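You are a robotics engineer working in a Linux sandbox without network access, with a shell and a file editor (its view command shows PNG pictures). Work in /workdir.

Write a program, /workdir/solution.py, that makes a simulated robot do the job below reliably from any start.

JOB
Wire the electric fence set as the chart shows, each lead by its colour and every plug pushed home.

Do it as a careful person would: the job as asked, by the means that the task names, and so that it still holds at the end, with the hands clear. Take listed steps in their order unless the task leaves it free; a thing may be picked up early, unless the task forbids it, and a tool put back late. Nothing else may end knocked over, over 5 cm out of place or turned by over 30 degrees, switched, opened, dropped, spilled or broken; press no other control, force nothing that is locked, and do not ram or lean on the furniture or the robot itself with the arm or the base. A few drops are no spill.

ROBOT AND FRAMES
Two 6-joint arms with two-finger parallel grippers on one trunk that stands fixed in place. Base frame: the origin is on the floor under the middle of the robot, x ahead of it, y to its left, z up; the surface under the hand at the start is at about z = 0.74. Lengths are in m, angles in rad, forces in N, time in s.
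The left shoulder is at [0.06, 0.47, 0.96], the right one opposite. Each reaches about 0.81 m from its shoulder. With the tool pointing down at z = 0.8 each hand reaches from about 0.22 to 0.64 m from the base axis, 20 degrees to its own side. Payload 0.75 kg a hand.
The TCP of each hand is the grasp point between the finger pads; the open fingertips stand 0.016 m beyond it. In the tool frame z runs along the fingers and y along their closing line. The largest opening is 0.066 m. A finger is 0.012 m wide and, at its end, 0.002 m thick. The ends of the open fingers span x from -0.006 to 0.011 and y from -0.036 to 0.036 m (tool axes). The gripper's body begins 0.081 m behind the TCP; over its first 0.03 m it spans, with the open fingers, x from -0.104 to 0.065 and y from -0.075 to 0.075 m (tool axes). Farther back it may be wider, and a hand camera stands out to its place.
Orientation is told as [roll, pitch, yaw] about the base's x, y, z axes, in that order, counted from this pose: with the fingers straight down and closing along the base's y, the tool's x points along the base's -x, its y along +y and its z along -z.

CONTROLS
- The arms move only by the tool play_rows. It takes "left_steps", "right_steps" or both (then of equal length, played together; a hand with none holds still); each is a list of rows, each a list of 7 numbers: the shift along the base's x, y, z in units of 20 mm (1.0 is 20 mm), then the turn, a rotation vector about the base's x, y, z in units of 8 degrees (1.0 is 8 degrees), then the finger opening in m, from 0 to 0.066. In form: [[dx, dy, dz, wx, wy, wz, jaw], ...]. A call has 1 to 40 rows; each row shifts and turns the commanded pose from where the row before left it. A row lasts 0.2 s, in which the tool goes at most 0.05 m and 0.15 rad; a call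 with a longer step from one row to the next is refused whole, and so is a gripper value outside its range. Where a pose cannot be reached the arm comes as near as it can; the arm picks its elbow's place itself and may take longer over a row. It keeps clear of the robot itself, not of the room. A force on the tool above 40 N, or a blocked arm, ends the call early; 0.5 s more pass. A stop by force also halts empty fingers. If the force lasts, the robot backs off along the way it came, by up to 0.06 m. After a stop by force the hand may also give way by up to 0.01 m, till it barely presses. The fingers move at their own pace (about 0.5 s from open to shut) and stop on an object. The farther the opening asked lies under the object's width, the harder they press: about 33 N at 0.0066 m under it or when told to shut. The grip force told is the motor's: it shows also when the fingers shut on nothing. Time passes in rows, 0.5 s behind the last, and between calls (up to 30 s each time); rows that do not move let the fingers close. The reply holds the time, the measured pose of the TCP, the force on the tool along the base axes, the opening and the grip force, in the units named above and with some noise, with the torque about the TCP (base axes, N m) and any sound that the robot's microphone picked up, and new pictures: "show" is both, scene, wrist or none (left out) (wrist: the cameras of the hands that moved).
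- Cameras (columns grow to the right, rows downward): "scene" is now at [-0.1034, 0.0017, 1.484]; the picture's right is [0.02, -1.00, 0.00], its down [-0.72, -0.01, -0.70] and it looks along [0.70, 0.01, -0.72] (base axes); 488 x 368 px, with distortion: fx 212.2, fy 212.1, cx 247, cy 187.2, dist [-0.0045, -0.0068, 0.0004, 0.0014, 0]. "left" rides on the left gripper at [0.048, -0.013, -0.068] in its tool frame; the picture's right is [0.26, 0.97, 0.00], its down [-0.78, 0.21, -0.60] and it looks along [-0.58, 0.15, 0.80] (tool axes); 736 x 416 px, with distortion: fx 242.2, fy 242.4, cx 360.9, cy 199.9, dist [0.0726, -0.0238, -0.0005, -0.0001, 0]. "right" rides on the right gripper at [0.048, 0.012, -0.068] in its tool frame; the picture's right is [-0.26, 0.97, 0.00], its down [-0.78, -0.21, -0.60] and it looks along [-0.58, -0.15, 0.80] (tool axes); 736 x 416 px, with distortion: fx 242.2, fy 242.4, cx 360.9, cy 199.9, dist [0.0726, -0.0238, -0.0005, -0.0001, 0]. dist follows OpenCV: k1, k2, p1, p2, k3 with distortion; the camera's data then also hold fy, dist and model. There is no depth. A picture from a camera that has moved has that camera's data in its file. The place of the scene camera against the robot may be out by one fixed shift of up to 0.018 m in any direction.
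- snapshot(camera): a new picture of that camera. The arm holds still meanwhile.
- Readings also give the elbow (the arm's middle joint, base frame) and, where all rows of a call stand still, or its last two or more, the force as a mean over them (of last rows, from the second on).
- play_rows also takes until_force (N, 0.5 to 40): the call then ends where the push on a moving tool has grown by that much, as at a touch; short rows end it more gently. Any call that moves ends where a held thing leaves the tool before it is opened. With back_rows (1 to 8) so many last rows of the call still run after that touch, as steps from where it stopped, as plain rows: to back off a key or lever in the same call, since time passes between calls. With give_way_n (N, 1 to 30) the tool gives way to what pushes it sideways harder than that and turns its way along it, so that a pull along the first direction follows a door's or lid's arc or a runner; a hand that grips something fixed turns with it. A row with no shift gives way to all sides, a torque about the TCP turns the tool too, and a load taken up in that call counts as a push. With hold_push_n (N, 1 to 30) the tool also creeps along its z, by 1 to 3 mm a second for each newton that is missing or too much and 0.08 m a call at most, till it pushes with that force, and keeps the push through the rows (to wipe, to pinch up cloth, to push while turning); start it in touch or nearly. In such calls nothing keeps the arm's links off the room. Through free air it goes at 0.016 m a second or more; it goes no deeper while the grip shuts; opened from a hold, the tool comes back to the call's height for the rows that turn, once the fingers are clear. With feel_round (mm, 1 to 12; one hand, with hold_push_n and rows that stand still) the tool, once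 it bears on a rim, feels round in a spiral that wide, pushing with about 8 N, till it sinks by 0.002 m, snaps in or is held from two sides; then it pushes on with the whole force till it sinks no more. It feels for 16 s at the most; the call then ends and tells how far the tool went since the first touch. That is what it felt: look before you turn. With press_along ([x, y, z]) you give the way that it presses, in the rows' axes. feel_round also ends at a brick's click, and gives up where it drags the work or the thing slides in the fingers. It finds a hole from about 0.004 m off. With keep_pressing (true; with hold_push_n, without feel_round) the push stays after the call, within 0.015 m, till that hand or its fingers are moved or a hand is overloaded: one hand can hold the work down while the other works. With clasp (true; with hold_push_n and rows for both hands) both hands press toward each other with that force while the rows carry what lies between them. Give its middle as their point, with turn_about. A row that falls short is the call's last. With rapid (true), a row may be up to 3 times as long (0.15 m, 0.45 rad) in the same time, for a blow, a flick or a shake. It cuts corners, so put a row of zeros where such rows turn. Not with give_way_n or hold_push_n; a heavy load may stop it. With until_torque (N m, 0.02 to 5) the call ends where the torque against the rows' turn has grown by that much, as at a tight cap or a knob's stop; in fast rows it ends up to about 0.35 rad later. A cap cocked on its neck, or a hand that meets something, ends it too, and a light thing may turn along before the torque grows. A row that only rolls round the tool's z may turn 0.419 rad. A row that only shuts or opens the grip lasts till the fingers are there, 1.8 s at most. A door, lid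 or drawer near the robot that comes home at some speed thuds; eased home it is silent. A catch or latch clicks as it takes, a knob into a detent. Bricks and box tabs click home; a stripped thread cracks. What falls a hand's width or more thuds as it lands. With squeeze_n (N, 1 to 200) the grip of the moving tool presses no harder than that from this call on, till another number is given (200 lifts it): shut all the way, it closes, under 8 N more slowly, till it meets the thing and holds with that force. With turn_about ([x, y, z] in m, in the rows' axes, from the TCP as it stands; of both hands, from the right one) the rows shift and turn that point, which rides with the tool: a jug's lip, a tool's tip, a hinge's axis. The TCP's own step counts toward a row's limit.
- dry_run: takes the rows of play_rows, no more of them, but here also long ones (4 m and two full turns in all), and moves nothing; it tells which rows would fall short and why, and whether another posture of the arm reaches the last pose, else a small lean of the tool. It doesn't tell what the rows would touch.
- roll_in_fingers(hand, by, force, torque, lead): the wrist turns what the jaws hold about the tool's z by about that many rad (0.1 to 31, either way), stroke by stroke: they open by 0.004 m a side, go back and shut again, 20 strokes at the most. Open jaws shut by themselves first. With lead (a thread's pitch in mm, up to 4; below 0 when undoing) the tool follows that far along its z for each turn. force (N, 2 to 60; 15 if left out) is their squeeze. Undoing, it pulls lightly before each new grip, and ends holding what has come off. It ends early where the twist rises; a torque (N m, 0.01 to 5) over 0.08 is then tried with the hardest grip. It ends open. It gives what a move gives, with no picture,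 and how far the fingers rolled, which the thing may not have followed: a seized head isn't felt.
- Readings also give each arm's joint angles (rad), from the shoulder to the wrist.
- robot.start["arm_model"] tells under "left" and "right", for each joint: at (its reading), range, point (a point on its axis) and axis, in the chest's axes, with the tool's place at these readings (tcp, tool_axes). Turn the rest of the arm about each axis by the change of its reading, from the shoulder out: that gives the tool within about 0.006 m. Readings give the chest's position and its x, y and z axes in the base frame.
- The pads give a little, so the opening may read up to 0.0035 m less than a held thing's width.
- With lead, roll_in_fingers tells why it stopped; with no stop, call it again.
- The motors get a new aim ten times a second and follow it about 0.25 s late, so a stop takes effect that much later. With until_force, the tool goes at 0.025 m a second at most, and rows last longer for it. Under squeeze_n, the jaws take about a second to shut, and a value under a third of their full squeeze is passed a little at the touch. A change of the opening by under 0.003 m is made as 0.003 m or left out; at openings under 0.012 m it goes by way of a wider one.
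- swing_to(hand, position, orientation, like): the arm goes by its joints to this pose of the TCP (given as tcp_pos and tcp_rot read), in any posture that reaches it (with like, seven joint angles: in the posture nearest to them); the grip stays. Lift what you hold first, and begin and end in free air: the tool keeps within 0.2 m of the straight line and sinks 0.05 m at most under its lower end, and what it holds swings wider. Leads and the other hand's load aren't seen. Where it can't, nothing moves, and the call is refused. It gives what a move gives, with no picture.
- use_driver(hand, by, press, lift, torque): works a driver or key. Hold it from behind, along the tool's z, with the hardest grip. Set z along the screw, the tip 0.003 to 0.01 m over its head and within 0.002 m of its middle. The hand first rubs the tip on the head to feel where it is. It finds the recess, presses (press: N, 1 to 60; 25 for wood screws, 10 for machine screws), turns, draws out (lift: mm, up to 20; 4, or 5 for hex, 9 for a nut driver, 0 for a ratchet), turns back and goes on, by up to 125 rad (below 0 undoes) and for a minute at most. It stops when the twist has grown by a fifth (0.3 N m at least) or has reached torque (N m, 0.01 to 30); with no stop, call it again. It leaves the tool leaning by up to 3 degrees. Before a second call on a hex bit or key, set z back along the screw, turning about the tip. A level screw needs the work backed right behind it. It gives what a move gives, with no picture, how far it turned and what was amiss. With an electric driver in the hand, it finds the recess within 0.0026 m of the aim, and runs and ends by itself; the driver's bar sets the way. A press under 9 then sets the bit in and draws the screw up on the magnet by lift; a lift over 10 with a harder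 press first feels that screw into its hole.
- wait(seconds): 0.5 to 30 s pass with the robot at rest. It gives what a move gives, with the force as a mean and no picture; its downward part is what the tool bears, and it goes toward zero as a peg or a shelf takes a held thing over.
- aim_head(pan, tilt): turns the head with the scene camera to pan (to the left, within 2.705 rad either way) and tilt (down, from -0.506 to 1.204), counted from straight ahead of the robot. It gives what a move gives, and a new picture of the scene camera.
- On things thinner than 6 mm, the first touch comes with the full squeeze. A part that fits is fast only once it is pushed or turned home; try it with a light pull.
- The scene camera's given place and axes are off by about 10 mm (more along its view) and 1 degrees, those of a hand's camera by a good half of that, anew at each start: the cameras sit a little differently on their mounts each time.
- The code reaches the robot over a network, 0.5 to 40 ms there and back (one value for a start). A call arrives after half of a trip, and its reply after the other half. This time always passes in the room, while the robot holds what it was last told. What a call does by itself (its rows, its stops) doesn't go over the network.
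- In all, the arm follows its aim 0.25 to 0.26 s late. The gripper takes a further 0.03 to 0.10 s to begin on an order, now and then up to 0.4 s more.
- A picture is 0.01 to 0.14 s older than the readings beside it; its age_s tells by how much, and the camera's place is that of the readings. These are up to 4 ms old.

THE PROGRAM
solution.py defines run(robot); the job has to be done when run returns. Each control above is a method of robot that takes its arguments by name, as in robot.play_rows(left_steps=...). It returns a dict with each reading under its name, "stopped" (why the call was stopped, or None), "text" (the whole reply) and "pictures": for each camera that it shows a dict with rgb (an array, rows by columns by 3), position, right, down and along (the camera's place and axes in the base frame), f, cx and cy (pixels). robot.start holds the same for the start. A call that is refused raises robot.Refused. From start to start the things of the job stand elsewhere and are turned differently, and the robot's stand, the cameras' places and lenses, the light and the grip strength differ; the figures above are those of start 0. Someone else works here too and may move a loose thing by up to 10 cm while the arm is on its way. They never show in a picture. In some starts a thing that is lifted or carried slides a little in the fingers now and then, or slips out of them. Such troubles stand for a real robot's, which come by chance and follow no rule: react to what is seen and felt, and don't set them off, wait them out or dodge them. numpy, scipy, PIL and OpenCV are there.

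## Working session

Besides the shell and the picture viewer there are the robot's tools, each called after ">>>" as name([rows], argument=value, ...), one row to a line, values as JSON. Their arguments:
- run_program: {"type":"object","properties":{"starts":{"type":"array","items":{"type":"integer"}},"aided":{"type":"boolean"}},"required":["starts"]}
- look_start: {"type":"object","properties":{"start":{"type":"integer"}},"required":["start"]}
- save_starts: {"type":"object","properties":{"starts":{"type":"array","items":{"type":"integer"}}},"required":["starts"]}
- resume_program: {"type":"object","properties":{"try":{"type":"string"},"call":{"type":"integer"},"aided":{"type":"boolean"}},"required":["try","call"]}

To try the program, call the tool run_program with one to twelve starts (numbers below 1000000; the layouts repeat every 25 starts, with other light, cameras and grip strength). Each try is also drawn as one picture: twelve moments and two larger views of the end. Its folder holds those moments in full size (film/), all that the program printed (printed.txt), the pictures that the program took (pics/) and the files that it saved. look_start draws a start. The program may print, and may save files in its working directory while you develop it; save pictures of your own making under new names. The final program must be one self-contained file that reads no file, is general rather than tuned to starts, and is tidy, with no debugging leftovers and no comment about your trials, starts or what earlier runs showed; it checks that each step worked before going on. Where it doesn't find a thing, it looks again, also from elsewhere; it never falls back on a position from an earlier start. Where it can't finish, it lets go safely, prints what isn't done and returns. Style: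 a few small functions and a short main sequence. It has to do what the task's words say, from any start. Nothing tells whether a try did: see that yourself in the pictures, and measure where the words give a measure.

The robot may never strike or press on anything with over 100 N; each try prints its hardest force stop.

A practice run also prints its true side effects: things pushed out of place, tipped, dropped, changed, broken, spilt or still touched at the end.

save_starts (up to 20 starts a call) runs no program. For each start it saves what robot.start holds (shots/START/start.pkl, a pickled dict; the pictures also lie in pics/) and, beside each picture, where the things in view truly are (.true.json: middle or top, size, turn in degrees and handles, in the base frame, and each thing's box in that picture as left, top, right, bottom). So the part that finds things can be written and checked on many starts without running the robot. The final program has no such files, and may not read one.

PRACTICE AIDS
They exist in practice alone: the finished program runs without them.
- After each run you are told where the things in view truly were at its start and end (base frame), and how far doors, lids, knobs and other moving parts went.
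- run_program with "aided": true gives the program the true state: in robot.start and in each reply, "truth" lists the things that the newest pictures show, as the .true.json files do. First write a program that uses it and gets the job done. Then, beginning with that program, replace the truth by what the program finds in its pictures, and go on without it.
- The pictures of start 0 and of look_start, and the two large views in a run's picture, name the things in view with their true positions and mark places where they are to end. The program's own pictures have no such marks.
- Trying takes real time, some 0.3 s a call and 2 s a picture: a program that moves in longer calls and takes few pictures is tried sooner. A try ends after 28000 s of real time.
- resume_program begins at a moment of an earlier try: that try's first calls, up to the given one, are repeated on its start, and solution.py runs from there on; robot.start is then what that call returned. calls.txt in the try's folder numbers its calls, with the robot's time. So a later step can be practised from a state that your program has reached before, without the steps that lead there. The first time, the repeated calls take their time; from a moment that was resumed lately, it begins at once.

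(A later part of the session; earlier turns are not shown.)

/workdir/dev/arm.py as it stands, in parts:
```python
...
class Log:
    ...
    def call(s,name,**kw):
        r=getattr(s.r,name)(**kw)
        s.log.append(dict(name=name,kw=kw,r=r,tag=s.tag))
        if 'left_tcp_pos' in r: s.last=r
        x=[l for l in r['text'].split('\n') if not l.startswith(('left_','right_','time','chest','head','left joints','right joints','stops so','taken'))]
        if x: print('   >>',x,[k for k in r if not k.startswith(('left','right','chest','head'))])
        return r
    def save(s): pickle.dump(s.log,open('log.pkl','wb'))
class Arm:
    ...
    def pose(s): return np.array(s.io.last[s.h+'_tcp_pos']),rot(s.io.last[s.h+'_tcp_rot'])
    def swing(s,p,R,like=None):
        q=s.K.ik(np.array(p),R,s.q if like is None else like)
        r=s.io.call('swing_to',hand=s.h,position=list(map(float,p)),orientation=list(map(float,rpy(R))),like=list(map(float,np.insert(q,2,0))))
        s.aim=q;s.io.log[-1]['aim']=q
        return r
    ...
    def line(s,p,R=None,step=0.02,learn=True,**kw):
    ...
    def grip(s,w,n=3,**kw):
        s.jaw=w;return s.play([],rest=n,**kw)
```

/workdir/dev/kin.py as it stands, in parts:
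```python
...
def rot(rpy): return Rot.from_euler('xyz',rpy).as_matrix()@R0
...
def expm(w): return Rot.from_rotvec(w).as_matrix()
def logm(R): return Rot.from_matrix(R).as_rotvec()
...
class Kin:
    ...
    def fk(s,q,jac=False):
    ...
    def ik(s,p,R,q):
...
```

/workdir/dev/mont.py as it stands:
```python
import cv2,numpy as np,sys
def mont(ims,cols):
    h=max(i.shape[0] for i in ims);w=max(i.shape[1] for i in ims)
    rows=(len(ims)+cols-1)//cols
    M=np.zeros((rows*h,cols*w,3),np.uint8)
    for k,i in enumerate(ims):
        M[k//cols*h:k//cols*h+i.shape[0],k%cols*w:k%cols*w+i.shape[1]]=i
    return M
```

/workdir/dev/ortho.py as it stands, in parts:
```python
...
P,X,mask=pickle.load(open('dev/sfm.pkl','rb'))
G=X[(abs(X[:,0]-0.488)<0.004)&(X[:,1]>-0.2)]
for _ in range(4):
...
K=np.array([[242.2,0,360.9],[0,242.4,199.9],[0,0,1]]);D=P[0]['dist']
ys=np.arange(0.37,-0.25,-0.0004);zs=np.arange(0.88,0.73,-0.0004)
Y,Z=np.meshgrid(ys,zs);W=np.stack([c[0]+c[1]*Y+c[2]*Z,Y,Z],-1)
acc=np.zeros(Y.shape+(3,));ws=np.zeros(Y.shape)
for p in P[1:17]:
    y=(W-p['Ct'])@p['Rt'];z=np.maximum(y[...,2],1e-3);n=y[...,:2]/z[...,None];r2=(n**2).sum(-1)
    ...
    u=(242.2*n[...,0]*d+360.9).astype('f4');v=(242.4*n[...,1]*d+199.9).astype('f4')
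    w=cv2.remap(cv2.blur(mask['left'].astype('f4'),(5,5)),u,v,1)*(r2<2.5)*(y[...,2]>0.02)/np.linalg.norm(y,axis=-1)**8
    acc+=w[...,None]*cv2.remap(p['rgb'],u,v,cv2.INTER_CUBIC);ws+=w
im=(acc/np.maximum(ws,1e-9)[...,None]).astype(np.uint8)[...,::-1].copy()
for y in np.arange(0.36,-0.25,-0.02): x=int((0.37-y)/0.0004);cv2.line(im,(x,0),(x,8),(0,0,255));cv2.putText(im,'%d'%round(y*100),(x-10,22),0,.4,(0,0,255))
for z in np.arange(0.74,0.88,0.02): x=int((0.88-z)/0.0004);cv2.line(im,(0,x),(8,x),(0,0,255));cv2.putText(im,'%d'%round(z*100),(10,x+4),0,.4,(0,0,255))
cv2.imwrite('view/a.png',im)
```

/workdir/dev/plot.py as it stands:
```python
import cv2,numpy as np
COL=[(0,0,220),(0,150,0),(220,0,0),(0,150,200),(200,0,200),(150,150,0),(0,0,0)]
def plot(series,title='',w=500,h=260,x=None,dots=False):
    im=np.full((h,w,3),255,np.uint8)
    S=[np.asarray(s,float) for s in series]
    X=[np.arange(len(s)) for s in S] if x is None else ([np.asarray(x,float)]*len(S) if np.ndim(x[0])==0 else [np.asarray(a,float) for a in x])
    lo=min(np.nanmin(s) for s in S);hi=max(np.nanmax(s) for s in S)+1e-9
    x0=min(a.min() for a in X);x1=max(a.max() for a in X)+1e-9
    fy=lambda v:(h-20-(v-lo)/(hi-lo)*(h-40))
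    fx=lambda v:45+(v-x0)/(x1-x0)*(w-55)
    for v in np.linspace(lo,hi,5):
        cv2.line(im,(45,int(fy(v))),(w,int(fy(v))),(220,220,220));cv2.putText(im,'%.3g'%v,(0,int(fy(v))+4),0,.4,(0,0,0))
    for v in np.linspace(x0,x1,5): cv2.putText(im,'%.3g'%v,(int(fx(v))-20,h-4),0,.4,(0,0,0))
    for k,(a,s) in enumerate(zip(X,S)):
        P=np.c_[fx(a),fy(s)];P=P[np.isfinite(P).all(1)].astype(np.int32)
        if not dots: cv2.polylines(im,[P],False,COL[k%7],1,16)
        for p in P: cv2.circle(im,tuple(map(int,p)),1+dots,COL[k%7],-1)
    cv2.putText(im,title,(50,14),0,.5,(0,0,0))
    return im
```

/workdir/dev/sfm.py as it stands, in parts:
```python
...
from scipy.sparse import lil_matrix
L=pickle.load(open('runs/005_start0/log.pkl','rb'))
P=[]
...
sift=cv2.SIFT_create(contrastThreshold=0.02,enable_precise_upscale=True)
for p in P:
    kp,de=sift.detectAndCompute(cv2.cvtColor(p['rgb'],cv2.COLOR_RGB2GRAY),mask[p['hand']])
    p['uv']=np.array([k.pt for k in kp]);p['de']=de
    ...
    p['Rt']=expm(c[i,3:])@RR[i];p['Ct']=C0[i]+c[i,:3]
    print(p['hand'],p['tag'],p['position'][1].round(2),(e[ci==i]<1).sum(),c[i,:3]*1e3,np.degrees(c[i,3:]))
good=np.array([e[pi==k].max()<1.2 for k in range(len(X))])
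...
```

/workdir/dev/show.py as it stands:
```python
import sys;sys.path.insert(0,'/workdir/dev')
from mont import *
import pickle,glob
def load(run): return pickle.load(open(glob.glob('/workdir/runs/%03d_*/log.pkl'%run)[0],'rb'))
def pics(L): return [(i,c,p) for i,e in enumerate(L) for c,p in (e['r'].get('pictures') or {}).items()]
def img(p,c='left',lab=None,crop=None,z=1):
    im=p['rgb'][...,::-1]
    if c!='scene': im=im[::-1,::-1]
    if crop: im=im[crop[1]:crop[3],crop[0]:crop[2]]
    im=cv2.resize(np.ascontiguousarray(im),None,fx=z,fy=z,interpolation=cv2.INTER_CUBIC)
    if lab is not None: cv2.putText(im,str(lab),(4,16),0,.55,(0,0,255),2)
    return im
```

>>> run_program(starts=[0], aided=true)

```text
start 0: the program ran to its end; ended at 47 s after 43 calls; force stops 0; side effects: fe yellow lead a is still touched; picture: runs/011_start0/film.png
truly, at the start (base frame, m): yellow lead middle [0.248, -0.026, 0.745]; yellow plug middle [0.332, 0.027, 0.746], turned -87.0 degrees; yellow plug middle [0.344, -0.064, 0.746], turned -85.0 degrees; black lead middle [0.233, 0.152, 0.743]; black plug middle [0.304, 0.226, 0.746], turned -71.0 degrees; black plug middle [0.334, 0.137, 0.746], turned -71.0 degrees; red lead middle [0.339, -0.25, 0.744]; red plug middle [0.37, -0.141, 0.747], turned -40.0 degrees; red plug middle [0.447, -0.241, 0.746], turned -57.0 degrees; blue lead middle [0.341, -0.155, 0.743]; blue plug middle [0.434, -0.108, 0.746], turned -90.0 degrees; blue plug middle [0.434, -0.202, 0.746], turned -90.0 degrees; green lead middle [0.253, -0.107, 0.742]; green plug middle [0.426, 0.057, 0.746], turned -97.0 degrees; green plug middle [0.375, -0.311, 0.746], turned -98.0 degrees
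truly, at the end (base frame, m): yellow lead middle [0.346, 0.095, 0.76]; yellow plug middle [0.463, 0.134, 0.789], turned -92.0 degrees; yellow plug middle [0.358, -0.033, 0.746], turned -158.0 degrees; black lead middle [0.233, 0.152, 0.743]; black plug middle [0.304, 0.226, 0.746], turned -71.0 degrees; black plug middle [0.334, 0.137, 0.746], turned -71.0 degrees; red lead middle [0.339, -0.25, 0.744]; red plug middle [0.37, -0.141, 0.747], turned -40.0 degrees; red plug middle [0.447, -0.241, 0.746], turned -57.0 degrees; blue lead middle [0.341, -0.155, 0.743]; blue plug middle [0.434, -0.108, 0.746], turned -90.0 degrees; blue plug middle [0.434, -0.202, 0.746], turned -90.0 degrees; green lead middle [0.253, -0.107, 0.742]; green plug middle [0.426, 0.057, 0.746], turned -97.0 degrees; green plug middle [0.375, -0.311, 0.746], turned -98.0 degrees
19 -15   2   3] [-11.1, 5.9, 0.7]
push [4, 0, 0] [464.3 146.1 804.2] [ -0.2 -29.5   0.1] lag [-34 -11 -18 -18   1   8] [-13.9, 7.4, 2.2]
push [5, 0, 0] [464.7 146.1 804.2] [ -0.4 -29.6   0.5] lag [-43 -12 -19 -15   0  -1] [-10.9, 2.2, 1.3]
push [6, 0, 0] [465.3 146.3 804. ] [ -0.5 -29.7   0.6] lag [-49 -13 -20 -13   1  -4] [-10.4, -1.3, 1.0]
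push [7, 0, 0] [465.6 146.5 803.9] [ -0.5 -29.7   0.6] lag [-57 -14 -22 -14   0  -4] [-13.8, 0.5, 2.4]
push [8, 0, 0] [465.7 146.5 804.2] [ -0.5 -29.7   0.5] lag [-62 -14 -23 -16   1  -3] [-15.5, 3.6, 1.4]
push [9, 0, 0] [466.  146.6 804.3] [ -0.3 -29.7   0.1] lag [-70 -14 -24 -18   0   4] [-16.8, 3.8, 0.6]
push [10, 0, 0] [468.4 146.5 804.2] [ -0.4 -29.8   0.3] lag [-73 -19 -18 -21  -1   8] [-17.2, 3.6, 0.2]
   >> ['heard: snap'] ['stopped', 'text', 'time', 'heard', 'truth', 'pictures']
push [11, 0, 0] [469.6 146.6 804.2] [ -0.7 -29.9   0.5] lag [-80 -19 -19 -17   0   3] [-11.2, -4.1, 0.0]
push [12, 0, 0] [470.  146.5 804.2] [ -1.3 -29.9   1.5] lag [-85 -22 -19 -20   4 -10] [-10.9, -6.8, -1.8]
push [13, 0, 0] [470.1 146.6 804.1] [ -1.3 -29.9   1.5] lag [-93 -20 -21 -21   2 -10] [-16.7, -4.4, 0.0]
push [14, 0, 0] [470.1 146.7 804.1] [ -1.3 -29.9   1.5] lag [-100  -20  -22  -23    1  -10] [-19.5, -1.0, -0.8]
push [15, 0, 0] [470.2 146.8 804.2] [ -1.2 -29.9   1.4] lag [-108  -21  -24  -24    0   -8] [-19.2, -3.5, 0.6]
push [16, 0, 0] [470.4 146.9 804.1] [ -1.3 -29.8   1.3] lag [-113  -21  -25  -28    0   -1] [-21.5, -2.3, 2.6]
push [8, 0, 0] [470.1 146.3 804. ] [ -1.2 -29.9   1.3] lag [-55 -20 -15 -16   8  -4] [-8.6, -5.4, 1.4]
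push [0, 0, 0] [469.2 145.8 803.8] [ -0.7 -30.1   0.7] lag [  2 -18  -6   1  11  -8] [5.7, -3.0, -5.4]
push [-2, 0, 0] [469.  145.7 803.8] [ -0.3 -30.1   0.2] lag [ 15 -17  -1   8  12  -3] [6.9, -1.7, -4.9]
push [-4, 0, 0] [468.9 145.6 803.6] [ -0.1 -30.1  -0.1] lag [ 28 -16   1  10  14   1] [8.4, -1.9, -1.7]
push [-6, 0, 0] [468.6 145.3 803.6] [ -0.2 -30.1   0.2] lag [ 43 -15   3  12  14  -6] [13.0, -3.8, -2.8]
push [-7, 0, 0] [467.4 145.2 803.4] [  0.2 -30.1   0. ] lag [ 48 -15   4  17   8  -8] [10.3, 0.0, -1.5]
push [-8, 0, 0] [467.3 145.2 803.4] [  0.2 -30.2   0. ] lag [ 53 -15   5  20   9 -10] [13.5, -4.1, -0.8]
push [-9, 0, 0] [464.1 144.9 803.3] [  0.9 -29.9  -0.6] lag [ 56 -14   6  16  -2  -3] [7.9, 2.6, 2.7]
   >> ['heard: pop'] ['stopped', 'text', 'time', 'heard', 'truth', 'pictures']
push [-10, 0, 0] [447.2 130.2 799.6] [  0.4 -29.3  -1.6] lag [ 20 -14  -5  13   0 -24] [4.9, -2.6, 1.7]
```

```bash
cd /workdir; cat runs/011_start0/printed.txt | head -14| cut -c1-150;  python3 - <<'E'
import sys;sys.path.insert(0,'dev')
from show import *
L=load(11);P=pics(L)
for i,e in enumerate(L):
    t=[x for x in e['r'].get('truth',[]) if x['name']=='yellow plug' and x['centre'][0]>0.44]
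    if t and e['r'].get('pictures'):print(i,t)
cv2.imwrite('view/a.png',mont([img(p,c,(i,c),crop=(300,130,460,290),z=2.2) for i,c,p in P[3:]],4))
E
```

```text
probe l [0.447  0.1475 0.806 ] err [ 0.6  0.4 -0.1] [0.1 0.  0.2] lag [ -1  -8 -11   0  -9  -2] F [-5.9, 6.1, 3.1] 0.0118
probe l [0.453  0.1475 0.806 ] err [-0.3 -0.2  0.1] [ 0.1 -0.  -0. ] lag [ -3  -6 -16   3  -5  -2] F [-6.6, 6.6, 2.0] 0.0118
probe l [0.458  0.1475 0.806 ] err [-0.4  0.1 -0.4] [ 0.1 -0.  -0.1] lag [ -4  -7 -17   4  -1  -2] F [-6.6, 5.9, 3.3] 0.0118
probe l [0.466  0.1475 0.806 ] err [-3.8 -1.8 -1.6] [-0.1  0.2 -0.2] lag [-11  -6 -23   3   8  -8] F [-9.3, 8.3, 3.3] 0.0118
push [2, 0, 0] [463.5 146.  804.2] [ -0.1 -29.5  -0.1] lag [-20  -9 -20 -13   4   8] [-10.2, 6.8, 1.0]
push [3, 0, 0] [463.9 145.9 804.2] [ -0.3 -29.5   0.2] lag [-28 -11 -19 -15   2   3] [-11.1, 5.9, 0.7]
push [4, 0, 0] [464.3 146.1 804.2] [ -0.2 -29.5   0.1] lag [-34 -11 -18 -18   1   8] [-13.9, 7.4, 2.2]
push [5, 0, 0] [464.7 146.1 804.2] [ -0.4 -29.6   0.5] lag [-43 -12 -19 -15   0  -1] [-10.9, 2.2, 1.3]
push [6, 0, 0] [465.3 146.3 804. ] [ -0.5 -29.7   0.6] lag [-49 -13 -20 -13   1  -4] [-10.4, -1.3, 1.0]
push [7, 0, 0] [465.6 146.5 803.9] [ -0.5 -29.7   0.6] lag [-57 -14 -22 -14   0  -4] [-13.8, 0.5, 2.4]
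push [8, 0, 0] [465.7 146.5 804.2] [ -0.5 -29.7   0.5] lag [-62 -14 -23 -16   1  -3] [-15.5, 3.6, 1.4]
push [9, 0, 0] [466.  146.6 804.3] [ -0.3 -29.7   0.1] lag [-70 -14 -24 -18   0   4] [-16.8, 3.8, 0.6]
push [10, 0, 0] [468.4 146.5 804.2] [ -0.4 -29.8   0.3] lag [-73 -19 -18 -21  -1   8] [-17.2, 3.6, 0.2]
   >> ['heard: snap'] ['stopped', 'text', 'time', 'heard', 'truth', 'pictures']
16 [{'name': 'yellow plug', 'centre': [0.474, 0.152, 0.795], 'size': [0.013, 0.013, 0.038], 'yaw': -91.0, 'tilt': 89, 'foot_top_z': [0.787, 0.802]}]
20 [{'name': 'yellow plug', 'centre': [0.48, 0.15, 0.793], 'size': [0.013, 0.013, 0.038], 'yaw': -91.0, 'tilt': 88, 'foot_top_z': [0.785, 0.8]}]
21 [{'name': 'yellow plug', 'centre': [0.48, 0.15, 0.793], 'size': [0.013, 0.013, 0.038], 'yaw': -91.0, 'tilt': 88, 'foot_top_z': [0.785, 0.8]}]
27 [{'name': 'yellow plug', 'centre': [0.484, 0.15, 0.793], 'size': [0.013, 0.013, 0.038], 'yaw': -91.0, 'tilt': 88, 'foot_top_z': [0.785, 0.8]}]
33 [{'name': 'yellow plug', 'centre': [0.486, 0.15, 0.792], 'size': [0.013, 0.013, 0.038], 'yaw': -90.0, 'tilt': 88, 'foot_top_z': [0.785, 0.8]}]
34 [{'name': 'yellow plug', 'centre': [0.486, 0.15, 0.792], 'size': [0.013, 0.013, 0.038], 'yaw': -90.0, 'tilt': 88, 'foot_top_z': [0.785, 0.8]}]
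36 [{'name': 'yellow plug', 'centre': [0.486, 0.15, 0.792], 'size': [0.013, 0.013, 0.038], 'yaw': -90.0, 'tilt': 89, 'foot_top_z': [0.785, 0.8]}]
```

View /workdir/view/a.png

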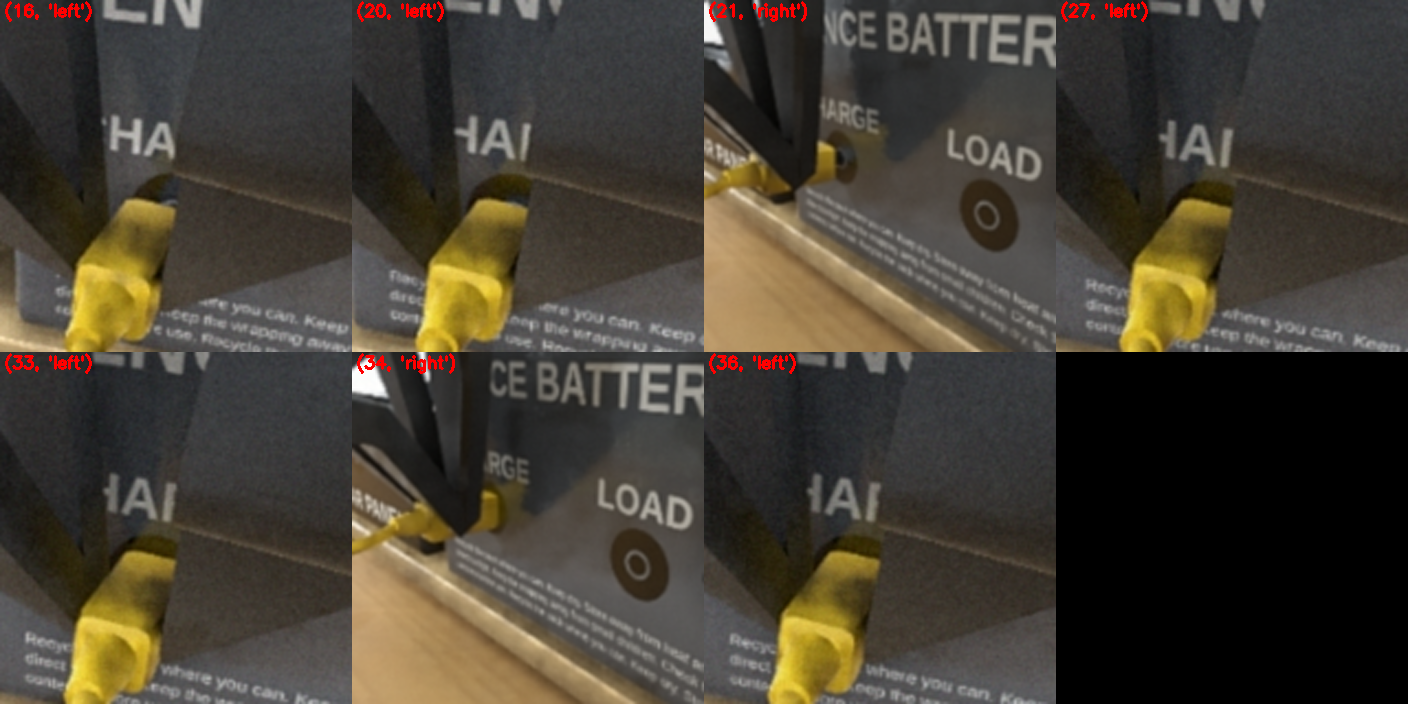

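```bash
cd /workdir
python3 - <<'E'
s=open('dev/sfm.py').read()
s=s.replace("L=pickle.load(open('runs/005_start0/log.pkl','rb'))","L=[e for e in pickle.load(open('runs/005_start0/log.pkl','rb')) if 'left_steps' in e.get('kw',{})][4:]+pickle.load(open('runs/006_start0/log.pkl','rb'))")
s=s.replace("    print(p['hand'],p['tag']","    if 0:print(p['hand'],p['tag']")
open('dev/sfm.py','w').write(s)
s=open('dev/ortho.py').read()
s=s.replace("G=X[(abs(X[:,0]-0.488)<0.004)&(X[:,1]>-0.2)]","G=X[(abs(X[:,0]-0.49)<0.008)&(X[:,2]>0.755)]")
s=s.replace("ys=np.arange(0.37,-0.25,-0.0004)","ys=np.arange(0.38,-0.56,-0.0004)").replace("for p in P[1:17]:","for p in P:").replace("mask['left']","mask[p['hand']]")
s=s.replace("for y in np.arange(0.36,-0.25,-0.02): x=int((0.37-y)","cv2.imwrite('dev/ortho.png',im)\nfor y in np.arange(0.36,-0.56,-0.02): x=int((0.38-y)")
s=s.replace("cv2.imwrite('view/a.png',im)","n=im.shape[1]//2;cv2.imwrite('view/a.png',np.r_[im[:,:n+100],im[:,-n-100:]])")
open('dev/ortho.py','w').write(s)
E
python3 dev/sfm.py; python3 dev/ortho.py
```

```text
40 1427 6762
0.15852042524200616 0.9247264123040521
[0.47043784 0.00725328 0.03074164] 0.00033295251535034364 380
```

View /workdir/view/a.png

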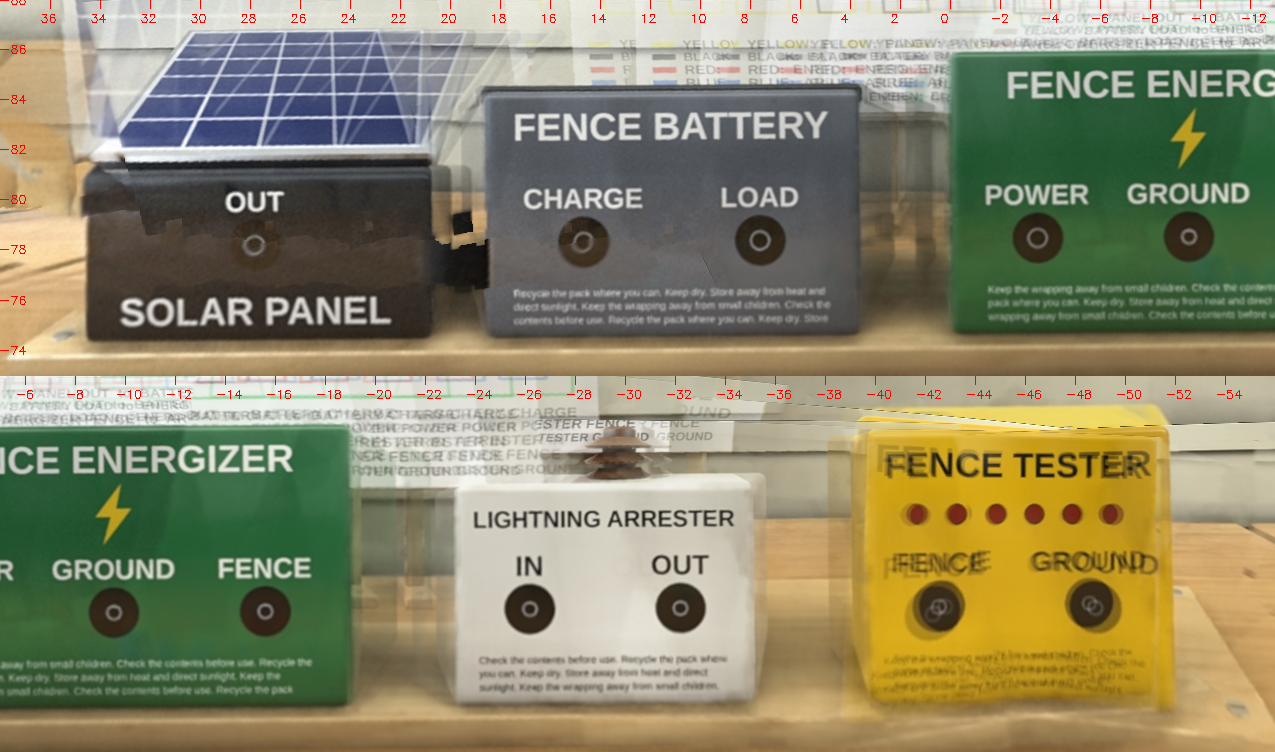

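```bash
cd /workdir
python3 - <<'E'
import sys;sys.path.insert(0,'dev')
from show import *;from geo import *;from plot import *
import json
pts={c:[] for c in('yellow','black','red','blue','green')};tab=[]
crops=[]
for s in range(25):
    d=pickle.load(open(f'shots/{s}/start.pkl','rb'))
    for cam in('left','right'):
        p=d['pictures'][cam];im=p['rgb'].astype(float)
        T=np.median(im[:90,200:540].reshape(-1,3),0);tab.append(T)
        for t in json.load(open(f'shots/{s}/pics/000_{cam}.true.json'))['things']:
            if 'plug' in t['name'] and 'box' in t:
                l,u,r,b=t['box']
                if u<2 or b>110 or l<2 or r>733 or r-l<8 or b-u<20:continue
                c=im[(u+b)//2-3:(u+b)//2+1,(l+r)//2-1:(l+r)//2+2].reshape(-1,3)
                pts[t['name'].split()[0]].append(np.median(c,0)/T)
np.set_printoptions(precision=2,suppress=True,linewidth=200)
tab=np.array(tab);print(np.percentile(tab,[0,10,50,90,100],axis=0).T)
print(np.percentile(tab[:,[0,2]]/tab[:,1:2],[0,10,50,90,100],axis=0).T)
for c,v in pts.items():
    v=np.array(v);print(c,len(v),np.percentile(v,[10,50,90],axis=0).T.ravel(),'R/G,B/G',np.percentile(v[:,[0,2]]/v[:,1:2],[10,50,90],axis=0).T.ravel())
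E
```

```text
[[138.  173.9 209.  247.1 255. ]
 [131.  138.8 172.5 196.4 250. ]
 [ 87.   93.9 121.5 141.1 165. ]]
[[1.02 1.16 1.24 1.29 1.34]
 [0.64 0.65 0.69 0.74 0.77]]
yellow 37 [1.02 1.15 1.35 1.19 1.32 1.49 0.71 0.84 1.06] R/G,B/G [0.81 0.9  0.94 0.52 0.62 0.82]
black 19 [0.25 0.43 0.51 0.29 0.5  0.58 0.37 0.69 0.81] R/G,B/G [0.81 0.85 0.99 1.24 1.37 1.43]
red 27 [0.99 1.11 1.19 0.43 0.49 0.54 0.58 0.67 0.75] R/G,B/G [2.05 2.23 2.37 1.3  1.39 1.44]
blue 16 [0.39 0.42 0.48 0.77 0.82 0.85 1.76 2.   2.12] R/G,B/G [0.49 0.52 0.58 2.17 2.48 2.54]
green 14 [0.38 0.46 0.49 0.92 1.1  1.17 0.72 0.97 1.04] R/G,B/G [0.4  0.41 0.44 0.8  0.88 0.9 ]
```

```bash
cd /workdir; cat > dev/vis.py <<'E'
import numpy as np,cv2
from kin import *
TABLE=0.74;SOCKET_Z=0.792
SOCKET_Y=np.array([.3705,.240,.170,.060,0,-.060,-.165,-.225,-.327,-.387])
WOOD=np.array([200.,165,115])
def rz(a): return expm([0,0,a])
class View:
    def __init__(s,p,C=None,R=None):
        s.rgb=p['rgb'];s.f=np.array([p['f'],p['fy']]);s.c=np.array([p['cx'],p['cy']]);s.k=np.array(p['dist'],float)
        s.C=np.array(p['position']) if C is None else C
        s.R=Rot.from_matrix(np.array([p['right'],p['down'],p['along']]).T).as_matrix() if R is None else R
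    def pixel(s,y):
        n=y[...,:2]/np.maximum(y[...,2:],1e-3);n=n*np.minimum(1,2.0/np.maximum(np.linalg.norm(n,axis=-1,keepdims=True),1e-9))
        a,b=n[...,0],n[...,1];r=a*a+b*b;k1,k2,p1,p2,k3=s.k;g=1+r*(k1+r*(k2+r*k3))
        return np.stack([a*g+2*p1*a*b+p2*(r+2*a*a),b*g+p1*(r+2*b*b)+2*p2*a*b],-1)*s.f+s.c
    def project(s,X): return s.pixel((X-s.C)@s.R)
    def ray(s,uv):
        K=np.array([[s.f[0],0,s.c[0]],[0,s.f[1],s.c[1]],[0,0,1]])
        n=cv2.undistortPoints(np.array(uv,float).reshape(1,1,2),K,s.k).ravel()
        return s.R@np.r_[n,1]
    def hit(s,uv,p,n):
        r=s.ray(uv);return s.C+r*((p-s.C)@n)/(r@n)
    def sample(s,im,X,fill=0):
        uv=s.project(X).astype('f4');return cv2.remap(im,uv,None,cv2.INTER_LINEAR,borderValue=fill)
def grid(o,a,b,ua,ub): return o+np.multiply.outer(ub,b)[:,None]+np.multiply.outer(ua,a)[None]
def balanced(v):
    X=grid(np.array([0,0,TABLE]),[0,1,0],[1,0,0],np.arange(-.5,.5,.01),np.arange(.28,.48,.01))
    px=v.sample(v.rgb,X).reshape(-1,3).astype(float)
    px=px[(px[:,0]>1.25*px[:,2])&(px[:,0]>90)]
    return v.rgb.astype('f4')*(WOOD/np.median(px,0)).astype('f4')
def colour(im,name):
    r,g,b=cv2.split(im);s=(r+g+b)/3+8
    m={'yellow':lambda:np.minimum((g-.62*r-.38*b)/s/.09-1,(r/(g+4)-.75)*8),
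       'green':lambda:np.minimum((g-r)/s*4-.8,(g-b)/s*6-.6),
       'red':lambda:(r-g)/s*3.5-2.3,
       'blue':lambda:(b-r)/s*3-1.2,
       'black':lambda:np.minimum((105-s)/25,(.36-abs(r-b)/s-abs(g-(r+b)/2)/s)*6)}[name]()
    return np.clip(m,-1,1)
def blobs(m,least):
    n,lab,st,cen=cv2.connectedComponentsWithStats(m.astype(np.uint8))
    return [(st[i,4],cen[i]) for i in range(1,n) if st[i,4]>=least]
def find_board(v):
    im=balanced(v);up=np.array([0,0,1.]);k=np.ones((3,3),np.uint8)
    spots=[[(a,v.hit(c,up*0.81,up)) for a,c in blobs(cv2.morphologyEx(cv2.morphologyEx((colour(im,n)>0).astype(np.uint8),cv2.MORPH_CLOSE,k),cv2.MORPH_OPEN,k),150)] for n in('green','yellow')]
    pairs=[(a*b,g,y) for a,g in spots[0] for b,y in spots[1] if abs(np.linalg.norm(g-y)-.357)<.05 and g[1]-y[1]>.25 and .35<g[0]<.8]
    if not pairs: return None
    _,g,y=max(pairs,key=lambda p:p[0])
    d=g-y;yaw=np.arctan2(-d[0],d[1])+np.arctan2(.015,.357)
    o=g-rz(yaw)@[.035,0,0];o[2]=SOCKET_Z
    return o,yaw
E
cat > solution.py <<'E'
import sys;sys.path.insert(0,'/workdir/dev')
from arm import *
from vis import *
def run(robot):
    io=Log(robot);l=Arm(io,'left');r=Arm(io,'right')
    for a in(l,r): a.up[1]-=0.02;a.down[1]-=0.02;a.up[2]-=0.006;a.down[2]-=0.006
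    r.swing([0.33,-0.47,1.0],rot([0,0,0]))
    l.swing([0.33,0.47,1.0],rot([0,0,0]))
    io.tag='scene'
    o,yaw=find_board(View(io.call('aim_head',pan=0.0,tilt=0.85)['pictures']['scene']));B=rz(yaw)
    print(o,np.degrees(yaw))
    io.tag=''
    rng=np.random.default_rng(int(o[0]*1e5))
    for a,sg in((l,1),(r,-1)):
        a.line([0.30,sg*0.3,0.90],[0,10,0])
        for w in(0.066,0.04,0.026,0.012):
            a.grip(w,show='wrist');io.log[-1]['tag']='finger'
        a.jaw=0.066
        ks=[0,0,1,1,2,2,3,3,4,3,2,1,0,1,2,3] if sg>0 else [9,9,8,7,7,6,6,5,4,5,6,7,8,9,7,6]
        for i,k in enumerate(ks):
            for t in range(100):
                near=i%2==0
                if i<9: d=[-.07,rng.uniform(-.02,.02),.01] if near else [-.13,rng.uniform(-.03,.03),rng.uniform(0,.09)];e=[rng.uniform(-10,10),rng.uniform(-40,-20),rng.uniform(-10,10)]
                else: d=[-.15,rng.uniform(-.05,.05),.01];e=[rng.uniform(-5,5),rng.uniform(-35,-20),rng.uniform(-70,70)]
                p=o+B@(np.array(d)+[0,SOCKET_Y[k],0]);R=B@rot(np.radians(e))
                q=a.q;p0,R0_=a.K.fk(q);w=logm(R@R0_.T);ok=True
                for u in np.linspace(0.2,1,5):
                    q=a.K.ik(p0+u*(p-p0),expm(u*w)@R0_,q);ok&=q[1]<1.12 and q[2]>.3 and q[4]>.25 and abs(q[5])<2.8 and abs(q[3])<2.2
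                if ok: break
            if ok: a.line(p,R,show='wrist');io.log[-1]['tag']='cal'
        a.line(a.pose[0]+[-.03,0,.1],[0,-10,0])
        a.swing([0.33,sg*0.47,1.0],rot([0,0,0]))
    io.save()
E
```

```text
(no output)
```

>>> run_program(starts=[0,3,7,13,18,20], aided=true)

```text
start 0: the program ran to its end; ended at 95 s after 49 calls; force stops 0; side effects: none; picture: runs/012_start0/film.png
truly, at the start (base frame, m): yellow lead middle [0.248, -0.026, 0.745]; yellow plug middle [0.332, 0.027, 0.746], turned -87.0 degrees; yellow plug middle [0.344, -0.064, 0.746], turned -85.0 degrees; black lead middle [0.233, 0.152, 0.743]; black plug middle [0.304, 0.226, 0.746], turned -71.0 degrees; black plug middle [0.334, 0.137, 0.746], turned -71.0 degrees; red lead middle [0.339, -0.25, 0.744]; red plug middle [0.37, -0.141, 0.747], turned -40.0 degrees; red plug middle [0.447, -0.241, 0.746], turned -57.0 degrees; blue lead middle [0.341, -0.155, 0.743]; blue plug middle [0.434, -0.108, 0.746], turned -90.0 degrees; blue plug middle [0.434, -0.202, 0.746], turned -90.0 degrees; green lead middle [0.253, -0.107, 0.742]; green plug middle [0.426, 0.057, 0.746], turned -97.0 degrees; green plug middle [0.375, -0.311, 0.746], turned -98.0 degrees
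truly, at the end (base frame, m): yellow lead middle [0.248, -0.026, 0.745]; yellow plug middle [0.332, 0.027, 0.746], turned -87.0 degrees; yellow plug middle [0.344, -0.064, 0.746], turned -85.0 degrees; black lead middle [0.233, 0.152, 0.743]; black plug middle [0.304, 0.226, 0.746], turned -71.0 degrees; black plug middle [0.334, 0.137, 0.746], turned -71.0 degrees; red lead middle [0.339, -0.25, 0.744]; red plug middle [0.37, -0.141, 0.747], turned -40.0 degrees; red plug middle [0.447, -0.241, 0.746], turned -57.0 degrees; blue lead middle [0.341, -0.155, 0.743]; blue plug middle [0.434, -0.108, 0.746], turned -90.0 degrees; blue plug middle [0.434, -0.202, 0.746], turned -90.0 degrees; green lead middle [0.253, -0.107, 0.742]; green plug middle [0.426, 0.057, 0.746], turned -97.0 degrees; green plug middle [0.375, -0.311, 0.746], turned -98.0 degrees; scrap tray middle [0.475, 0.8, 0.755], turned -90.0 degrees
[ 0.47214606 -0.08928441  0.792     ] -1.2250100517326454

start 3: the program ran to its end; ended at 97 s after 48 calls; force stops 0; side effects: none; picture: runs/012_start3/film.png
truly, at the start (base frame, m): yellow lead middle [0.376, 0.196, 0.743]; yellow plug middle [0.435, 0.278, 0.746], turned -63.0 degrees; yellow plug middle [0.478, 0.195, 0.746], turned -63.0 degrees; black lead middle [0.31, 0.422, 0.743]; black plug middle [0.41, 0.404, 0.746], turned -128.0 degrees; black plug middle [0.353, 0.329, 0.746], turned -128.0 degrees; red lead middle [0.328, -0.094, 0.743]; red plug middle [0.407, -0.027, 0.747], turned -77.0 degrees; red plug middle [0.429, -0.117, 0.746], turned -76.0 degrees; blue lead middle [0.397, -0.036, 0.743]; blue plug middle [0.485, 0.018, 0.746], turned -86.0 degrees; blue plug middle [0.492, -0.075,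 0.746], turned -85.0 degrees; green lead middle [0.327, -0.074, 0.743]; green plug middle [0.468, 0.115, 0.746], turned -88.0 degrees; green plug middle [0.481, -0.255, 0.746], turned -89.0 degrees
truly, at the end (base frame, m): yellow lead middle [0.376, 0.196, 0.743]; yellow plug middle [0.435, 0.278, 0.746], turned -63.0 degrees; yellow plug middle [0.478, 0.195, 0.746], turned -63.0 degrees; black lead middle [0.31, 0.422, 0.743]; black plug middle [0.41, 0.404, 0.746], turned -128.0 degrees; black plug middle [0.353, 0.329, 0.746], turned -128.0 degrees; red lead middle [0.328, -0.094, 0.743]; red plug middle [0.407, -0.027, 0.747], turned -77.0 degrees; red plug middle [0.429, -0.117, 0.746], turned -76.0 degrees; blue lead middle [0.397, -0.036, 0.743]; blue plug middle [0.485, 0.018, 0.746], turned -86.0 degrees; blue plug middle [0.492, -0.075, 0.746], turned -85.0 degrees; green lead middle [0.327, -0.074, 0.743]; green plug middle [0.468, 0.115, 0.746], turned -88.0 degrees; green plug middle [0.481, -0.255, 0.746], turned -89.0 degrees; tall standard middle [0.525, -0.771, 0.826], turned -90.0 degrees
[0.58826482 0.07770722 0.792     ] -0.5487247867422074

start 7: the program ran to its end; ended at 89 s after 48 calls; force stops 13, the hardest at 55 N; side effects: none; picture: runs/012_start7/film.png
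truly, at the start (base frame, m): yellow lead middle [0.349, 0.301, 0.743]; yellow plug middle [0.45, 0.295, 0.746], turned -121.0 degrees; yellow plug middle [0.402, 0.214, 0.746], turned -121.0 degrees; black lead middle [0.403, 0.399, 0.743]; black plug middle [0.485, 0.459, 0.746], turned -81.0 degrees; black plug middle [0.499, 0.366, 0.746], turned -81.0 degrees; red lead middle [0.341, 0.033, 0.744]; red plug middle [0.443, 0.057, 0.747], turned -103.0 degrees; red plug middle [0.419, -0.034, 0.746], turned -104.0 degrees; blue lead middle [0.387, 0.045, 0.743]; blue plug middle [0.472, 0.1, 0.746], turned -87.0 degrees; blue plug middle [0.485, 0.003, 0.746], turned -86.0 degrees; green lead middle [0.291, -0.07, 0.742]; green plug middle [0.371, 0.153, 0.746], turned -71.0 degrees; green plug middle [0.491, -0.197, 0.746], turned -71.0 degrees
truly, at the end (base frame, m): yellow lead middle [0.349, 0.301, 0.743]; yellow plug middle [0.45, 0.295, 0.746], turned -121.0 degrees; yellow plug middle [0.402, 0.214, 0.746], turned -121.0 degrees; black lead middle [0.403, 0.399, 0.743]; black plug middle [0.485, 0.459, 0.746], turned -81.0 degrees; black plug middle [0.499, 0.366, 0.746], turned -81.0 degrees; red lead middle [0.341, 0.033, 0.744]; red plug middle [0.443, 0.057, 0.747], turned -103.0 degrees; red plug middle [0.419, -0.034, 0.746], turned -104.0 degrees; blue lead middle [0.387, 0.045, 0.743]; blue plug middle [0.472, 0.1, 0.746], turned -87.0 degrees; blue plug middle [0.485, 0.003, 0.746], turned -86.0 degrees; green lead middle [0.291, -0.07, 0.742]; green plug middle [0.371, 0.153, 0.746], turned -71.0 degrees; green plug middle [0.491, -0.197, 0.746], turned -71.0 degrees; tall standard middle [0.525, -0.721, 0.826], turned -90.0 degrees
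p); the commanded pose is now the measured one'] ['stopped', 'text', 'time', 'stops so far', 'stopped in row 4 (right hand)', 'truth', 'pictures']
  ! stopped in row 4 (right hand): the force on the tool passed its limit at 40 N (the readings are from after the stop); the commanded pose is now the measured one []
   >> ['stopped in row 3 (right hand): the force on the tool passed its limit at 48 N (the readings are from after the stop); the commanded pose is now the measured one'] ['stopped', 'text', 'time', 'stops so far', 'stopped in row 3 (right hand)', 'truth', 'pictures']
  ! stopped in row 3 (right hand): the force on the tool passed its limit at 48 N (the readings are from after the stop); the commanded pose is now the measured one []
   >> ['stopped in row 3 (right hand): the force on the tool passed its limit at 45 N (the readings are from after the stop); the commanded pose is now the measured one'] ['stopped', 'text', 'time', 'stops so far', 'stopped in row 3 (right hand)', 'truth', 'pictures']
  ! stopped in row 3 (right hand): the force on the tool passed its limit at 45 N (the readings are from after the stop); the commanded pose is now the measured one []
   >> ['stopped in row 5 (right hand): the force on the tool passed its limit at 55 N (the readings are from after the stop); the commanded pose is now the measured one'] ['stopped', 'text', 'time', 'stops so far', 'stopped in row 5 (right hand)', 'truth', 'pictures']
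  ! stopped in row 5 (right hand): the force on the tool passed its limit at 55 N (the readings are from after the stop); the commanded pose is now the measured one []
   >> ['stopped in row 4 (right hand): the force on the tool passed its limit at 43 N (the readings are from after the stop); the commanded pose is now the measured one'] ['stopped', 'text', 'time', 'stops so far', 'stopped in row 4 (right hand)', 'truth', 'pictures']
  ! stopped in row 4 (right hand): the force on the tool passed its limit at 43 N (the readings are from after the stop); the commanded pose is now the measured one []
   >> ['stopped in row 4 (right hand): the force on the tool passed its limit at 44 N (the readings are from after the stop); the commanded pose is now the measured one'] ['stopped', 'text', 'time', 'stops so far', 'stopped in row 4 (right hand)', 'truth', 'pictures']
  ! stopped in row 4 (right hand): the force on the tool passed its limit at 44 N (the readings are from after the stop); the commanded pose is now the measured one []

start 13: the program ran to its end; ended at 93 s after 49 calls; force stops 0; side effects: none; picture: runs/012_start13/film.png
truly, at the start (base frame, m): yellow lead middle [0.314, 0.092, 0.742]; yellow plug middle [0.414, 0.108, 0.746], turned -109.0 degrees; yellow plug middle [0.384, 0.018, 0.746], turned -109.0 degrees; black lead middle [0.4, 0.289, 0.743]; black plug middle [0.487, 0.342, 0.746], turned -86.0 degrees; black plug middle [0.493, 0.248, 0.746], turned -86.0 degrees; red lead middle [0.355, -0.125, 0.744]; red plug middle [0.444, -0.071, 0.746], turned -86.0 degrees; red plug middle [0.451, -0.165, 0.746], turned -86.0 degrees; blue lead middle [0.381, -0.055, 0.743]; blue plug middle [0.477, -0.016, 0.746],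 turned -95.0 degrees; blue plug middle [0.47, -0.11, 0.746], turned -95.0 degrees; green lead middle [0.378, -0.143, 0.744]; green plug middle [0.464, 0.031, 0.746], turned -84.0 degrees; green plug middle [0.5, -0.338, 0.746], turned -84.0 degrees
truly, at the end (base frame, m): yellow lead middle [0.314, 0.092, 0.742]; yellow plug middle [0.414, 0.108, 0.746], turned -109.0 degrees; yellow plug middle [0.384, 0.018, 0.746], turned -109.0 degrees; black lead middle [0.4, 0.289, 0.743]; black plug middle [0.487, 0.342, 0.746], turned -86.0 degrees; black plug middle [0.493, 0.248, 0.746], turned -86.0 degrees; red lead middle [0.355, -0.125, 0.744]; red plug middle [0.444, -0.071, 0.746], turned -86.0 degrees; red plug middle [0.451, -0.165, 0.746], turned -86.0 degrees; blue lead middle [0.381, -0.055, 0.743]; blue plug middle [0.477, -0.016, 0.746], turned -95.0 degrees; blue plug middle [0.47, -0.11, 0.746], turned -95.0 degrees; green lead middle [0.378, -0.143, 0.744]; green plug middle [0.464, 0.031, 0.746], turned -84.0 degrees; green plug middle [0.5, -0.338, 0.746], turned -84.0 degrees; tall standard middle [0.525, -0.821, 0.826], turned -90.0 degrees
[0.5555007 0.0157271 0.792    ] -0.17228182862920466

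start 18: the program ran to its end; ended at 92 s after 49 calls; force stops 0; side effects: none; picture: runs/012_start18/film.png
truly, at the start (base frame, m): yellow lead middle [0.256, 0.183, 0.743]; yellow plug middle [0.35, 0.214, 0.747], turned -101.0 degrees; yellow plug middle [0.338, 0.114, 0.746], turned -106.0 degrees; black lead middle [0.27, 0.257, 0.744]; black plug middle [0.325, 0.339, 0.746], turned -63.0 degrees; black plug middle [0.375, 0.259, 0.746], turned -64.0 degrees; red lead middle [0.266, -0.21, 0.743]; red plug middle [0.364, -0.178, 0.746], turned -99.0 degrees; red plug middle [0.35, -0.271, 0.746], turned -99.0 degrees; blue lead middle [0.293, -0.091, 0.743]; blue plug middle [0.377, -0.03, 0.746], turned -81.0 degrees; blue plug middle [0.392, -0.123, 0.746], turned -81.0 degrees; green lead middle [0.24, -0.161, 0.742]; green plug middle [0.397, 0.016, 0.746], turned -93.0 degrees; green plug middle [0.377, -0.354, 0.746], turned -93.0 degrees
truly, at the end (base frame, m): yellow lead middle [0.256, 0.183, 0.743]; yellow plug middle [0.35, 0.214, 0.747], turned -101.0 degrees; yellow plug middle [0.338, 0.114, 0.746], turned -106.0 degrees; black lead middle [0.27, 0.257, 0.744]; black plug middle [0.325, 0.339, 0.746], turned -63.0 degrees; red lead middle [0.266, -0.21, 0.743]; red plug middle [0.364, -0.178, 0.746], turned -99.0 degrees; red plug middle [0.35, -0.271, 0.746], turned -99.0 degrees; blue lead middle [0.293, -0.091, 0.743]; blue plug middle [0.377, -0.03, 0.746], turned -81.0 degrees; blue plug middle [0.392, -0.123, 0.746], turned -81.0 degrees; green lead middle [0.24, -0.161, 0.742]; green plug middle [0.397, 0.016, 0.746], turned -93.0 degrees; green plug middle [0.377, -0.354, 0.746], turned -93.0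 degrees; tall standard middle [0.425, -0.821, 0.826], turned -90.0 degrees
[ 4.79157209e-01 -1.57756422e-04  7.92000000e-01] -2.0631464836635223

start 20: the program ran to its end; ended at 92 s after 48 calls; force stops 0; side effects: none; picture: runs/012_start20/film.png
truly, at the start (base frame, m): yellow lead middle [0.347, 0.084, 0.743]; yellow plug middle [0.448, 0.085, 0.746], turned -117.0 degrees; yellow plug middle [0.406, 0.001, 0.746], turned -117.0 degrees; black lead middle [0.313, 0.212, 0.743]; black plug middle [0.386, 0.284, 0.746], turned -73.0 degrees; black plug middle [0.413, 0.194, 0.746], turned -73.0 degrees; red lead middle [0.323, -0.28, 0.743]; red plug middle [0.425, -0.259, 0.746], turned -106.0 degrees; red plug middle [0.4, -0.35, 0.746], turned -106.0 degrees; blue lead middle [0.393, -0.166, 0.743]; blue plug middle [0.466, -0.092, 0.746], turned -72.0 degrees; blue plug middle [0.495, -0.181, 0.746], turned -72.0 degrees; green lead middle [0.296, -0.227, 0.742]; green plug middle [0.456, -0.052, 0.746], turned -94.0 degrees; green plug middle [0.43, -0.422, 0.746], turned -94.0 degrees
truly, at the end (base frame, m): yellow lead middle [0.347, 0.084, 0.743]; yellow plug middle [0.448, 0.085, 0.746], turned -117.0 degrees; yellow plug middle [0.406, 0.001, 0.746], turned -117.0 degrees; black lead middle [0.313, 0.212, 0.743]; black plug middle [0.386, 0.284, 0.746], turned -73.0 degrees; black plug middle [0.413, 0.194, 0.746], turned -73.0 degrees; red lead middle [0.323, -0.28, 0.743]; red plug middle [0.425, -0.259, 0.746], turned -106.0 degrees; red plug middle [0.4, -0.35, 0.746], turned -106.0 degrees; blue lead middle [0.393, -0.166, 0.743]; blue plug middle [0.466, -0.092, 0.746], turned -72.0 degrees; blue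 plug middle [0.495, -0.181, 0.746], turned -72.0 degrees; green lead middle [0.296, -0.227, 0.742]; green plug middle [0.456, -0.052, 0.746], turned -94.0 degrees; green plug middle [0.43, -0.422, 0.746], turned -94.0 degrees
[ 0.56003826 -0.10495498  0.792     ] -1.807423084736505
```

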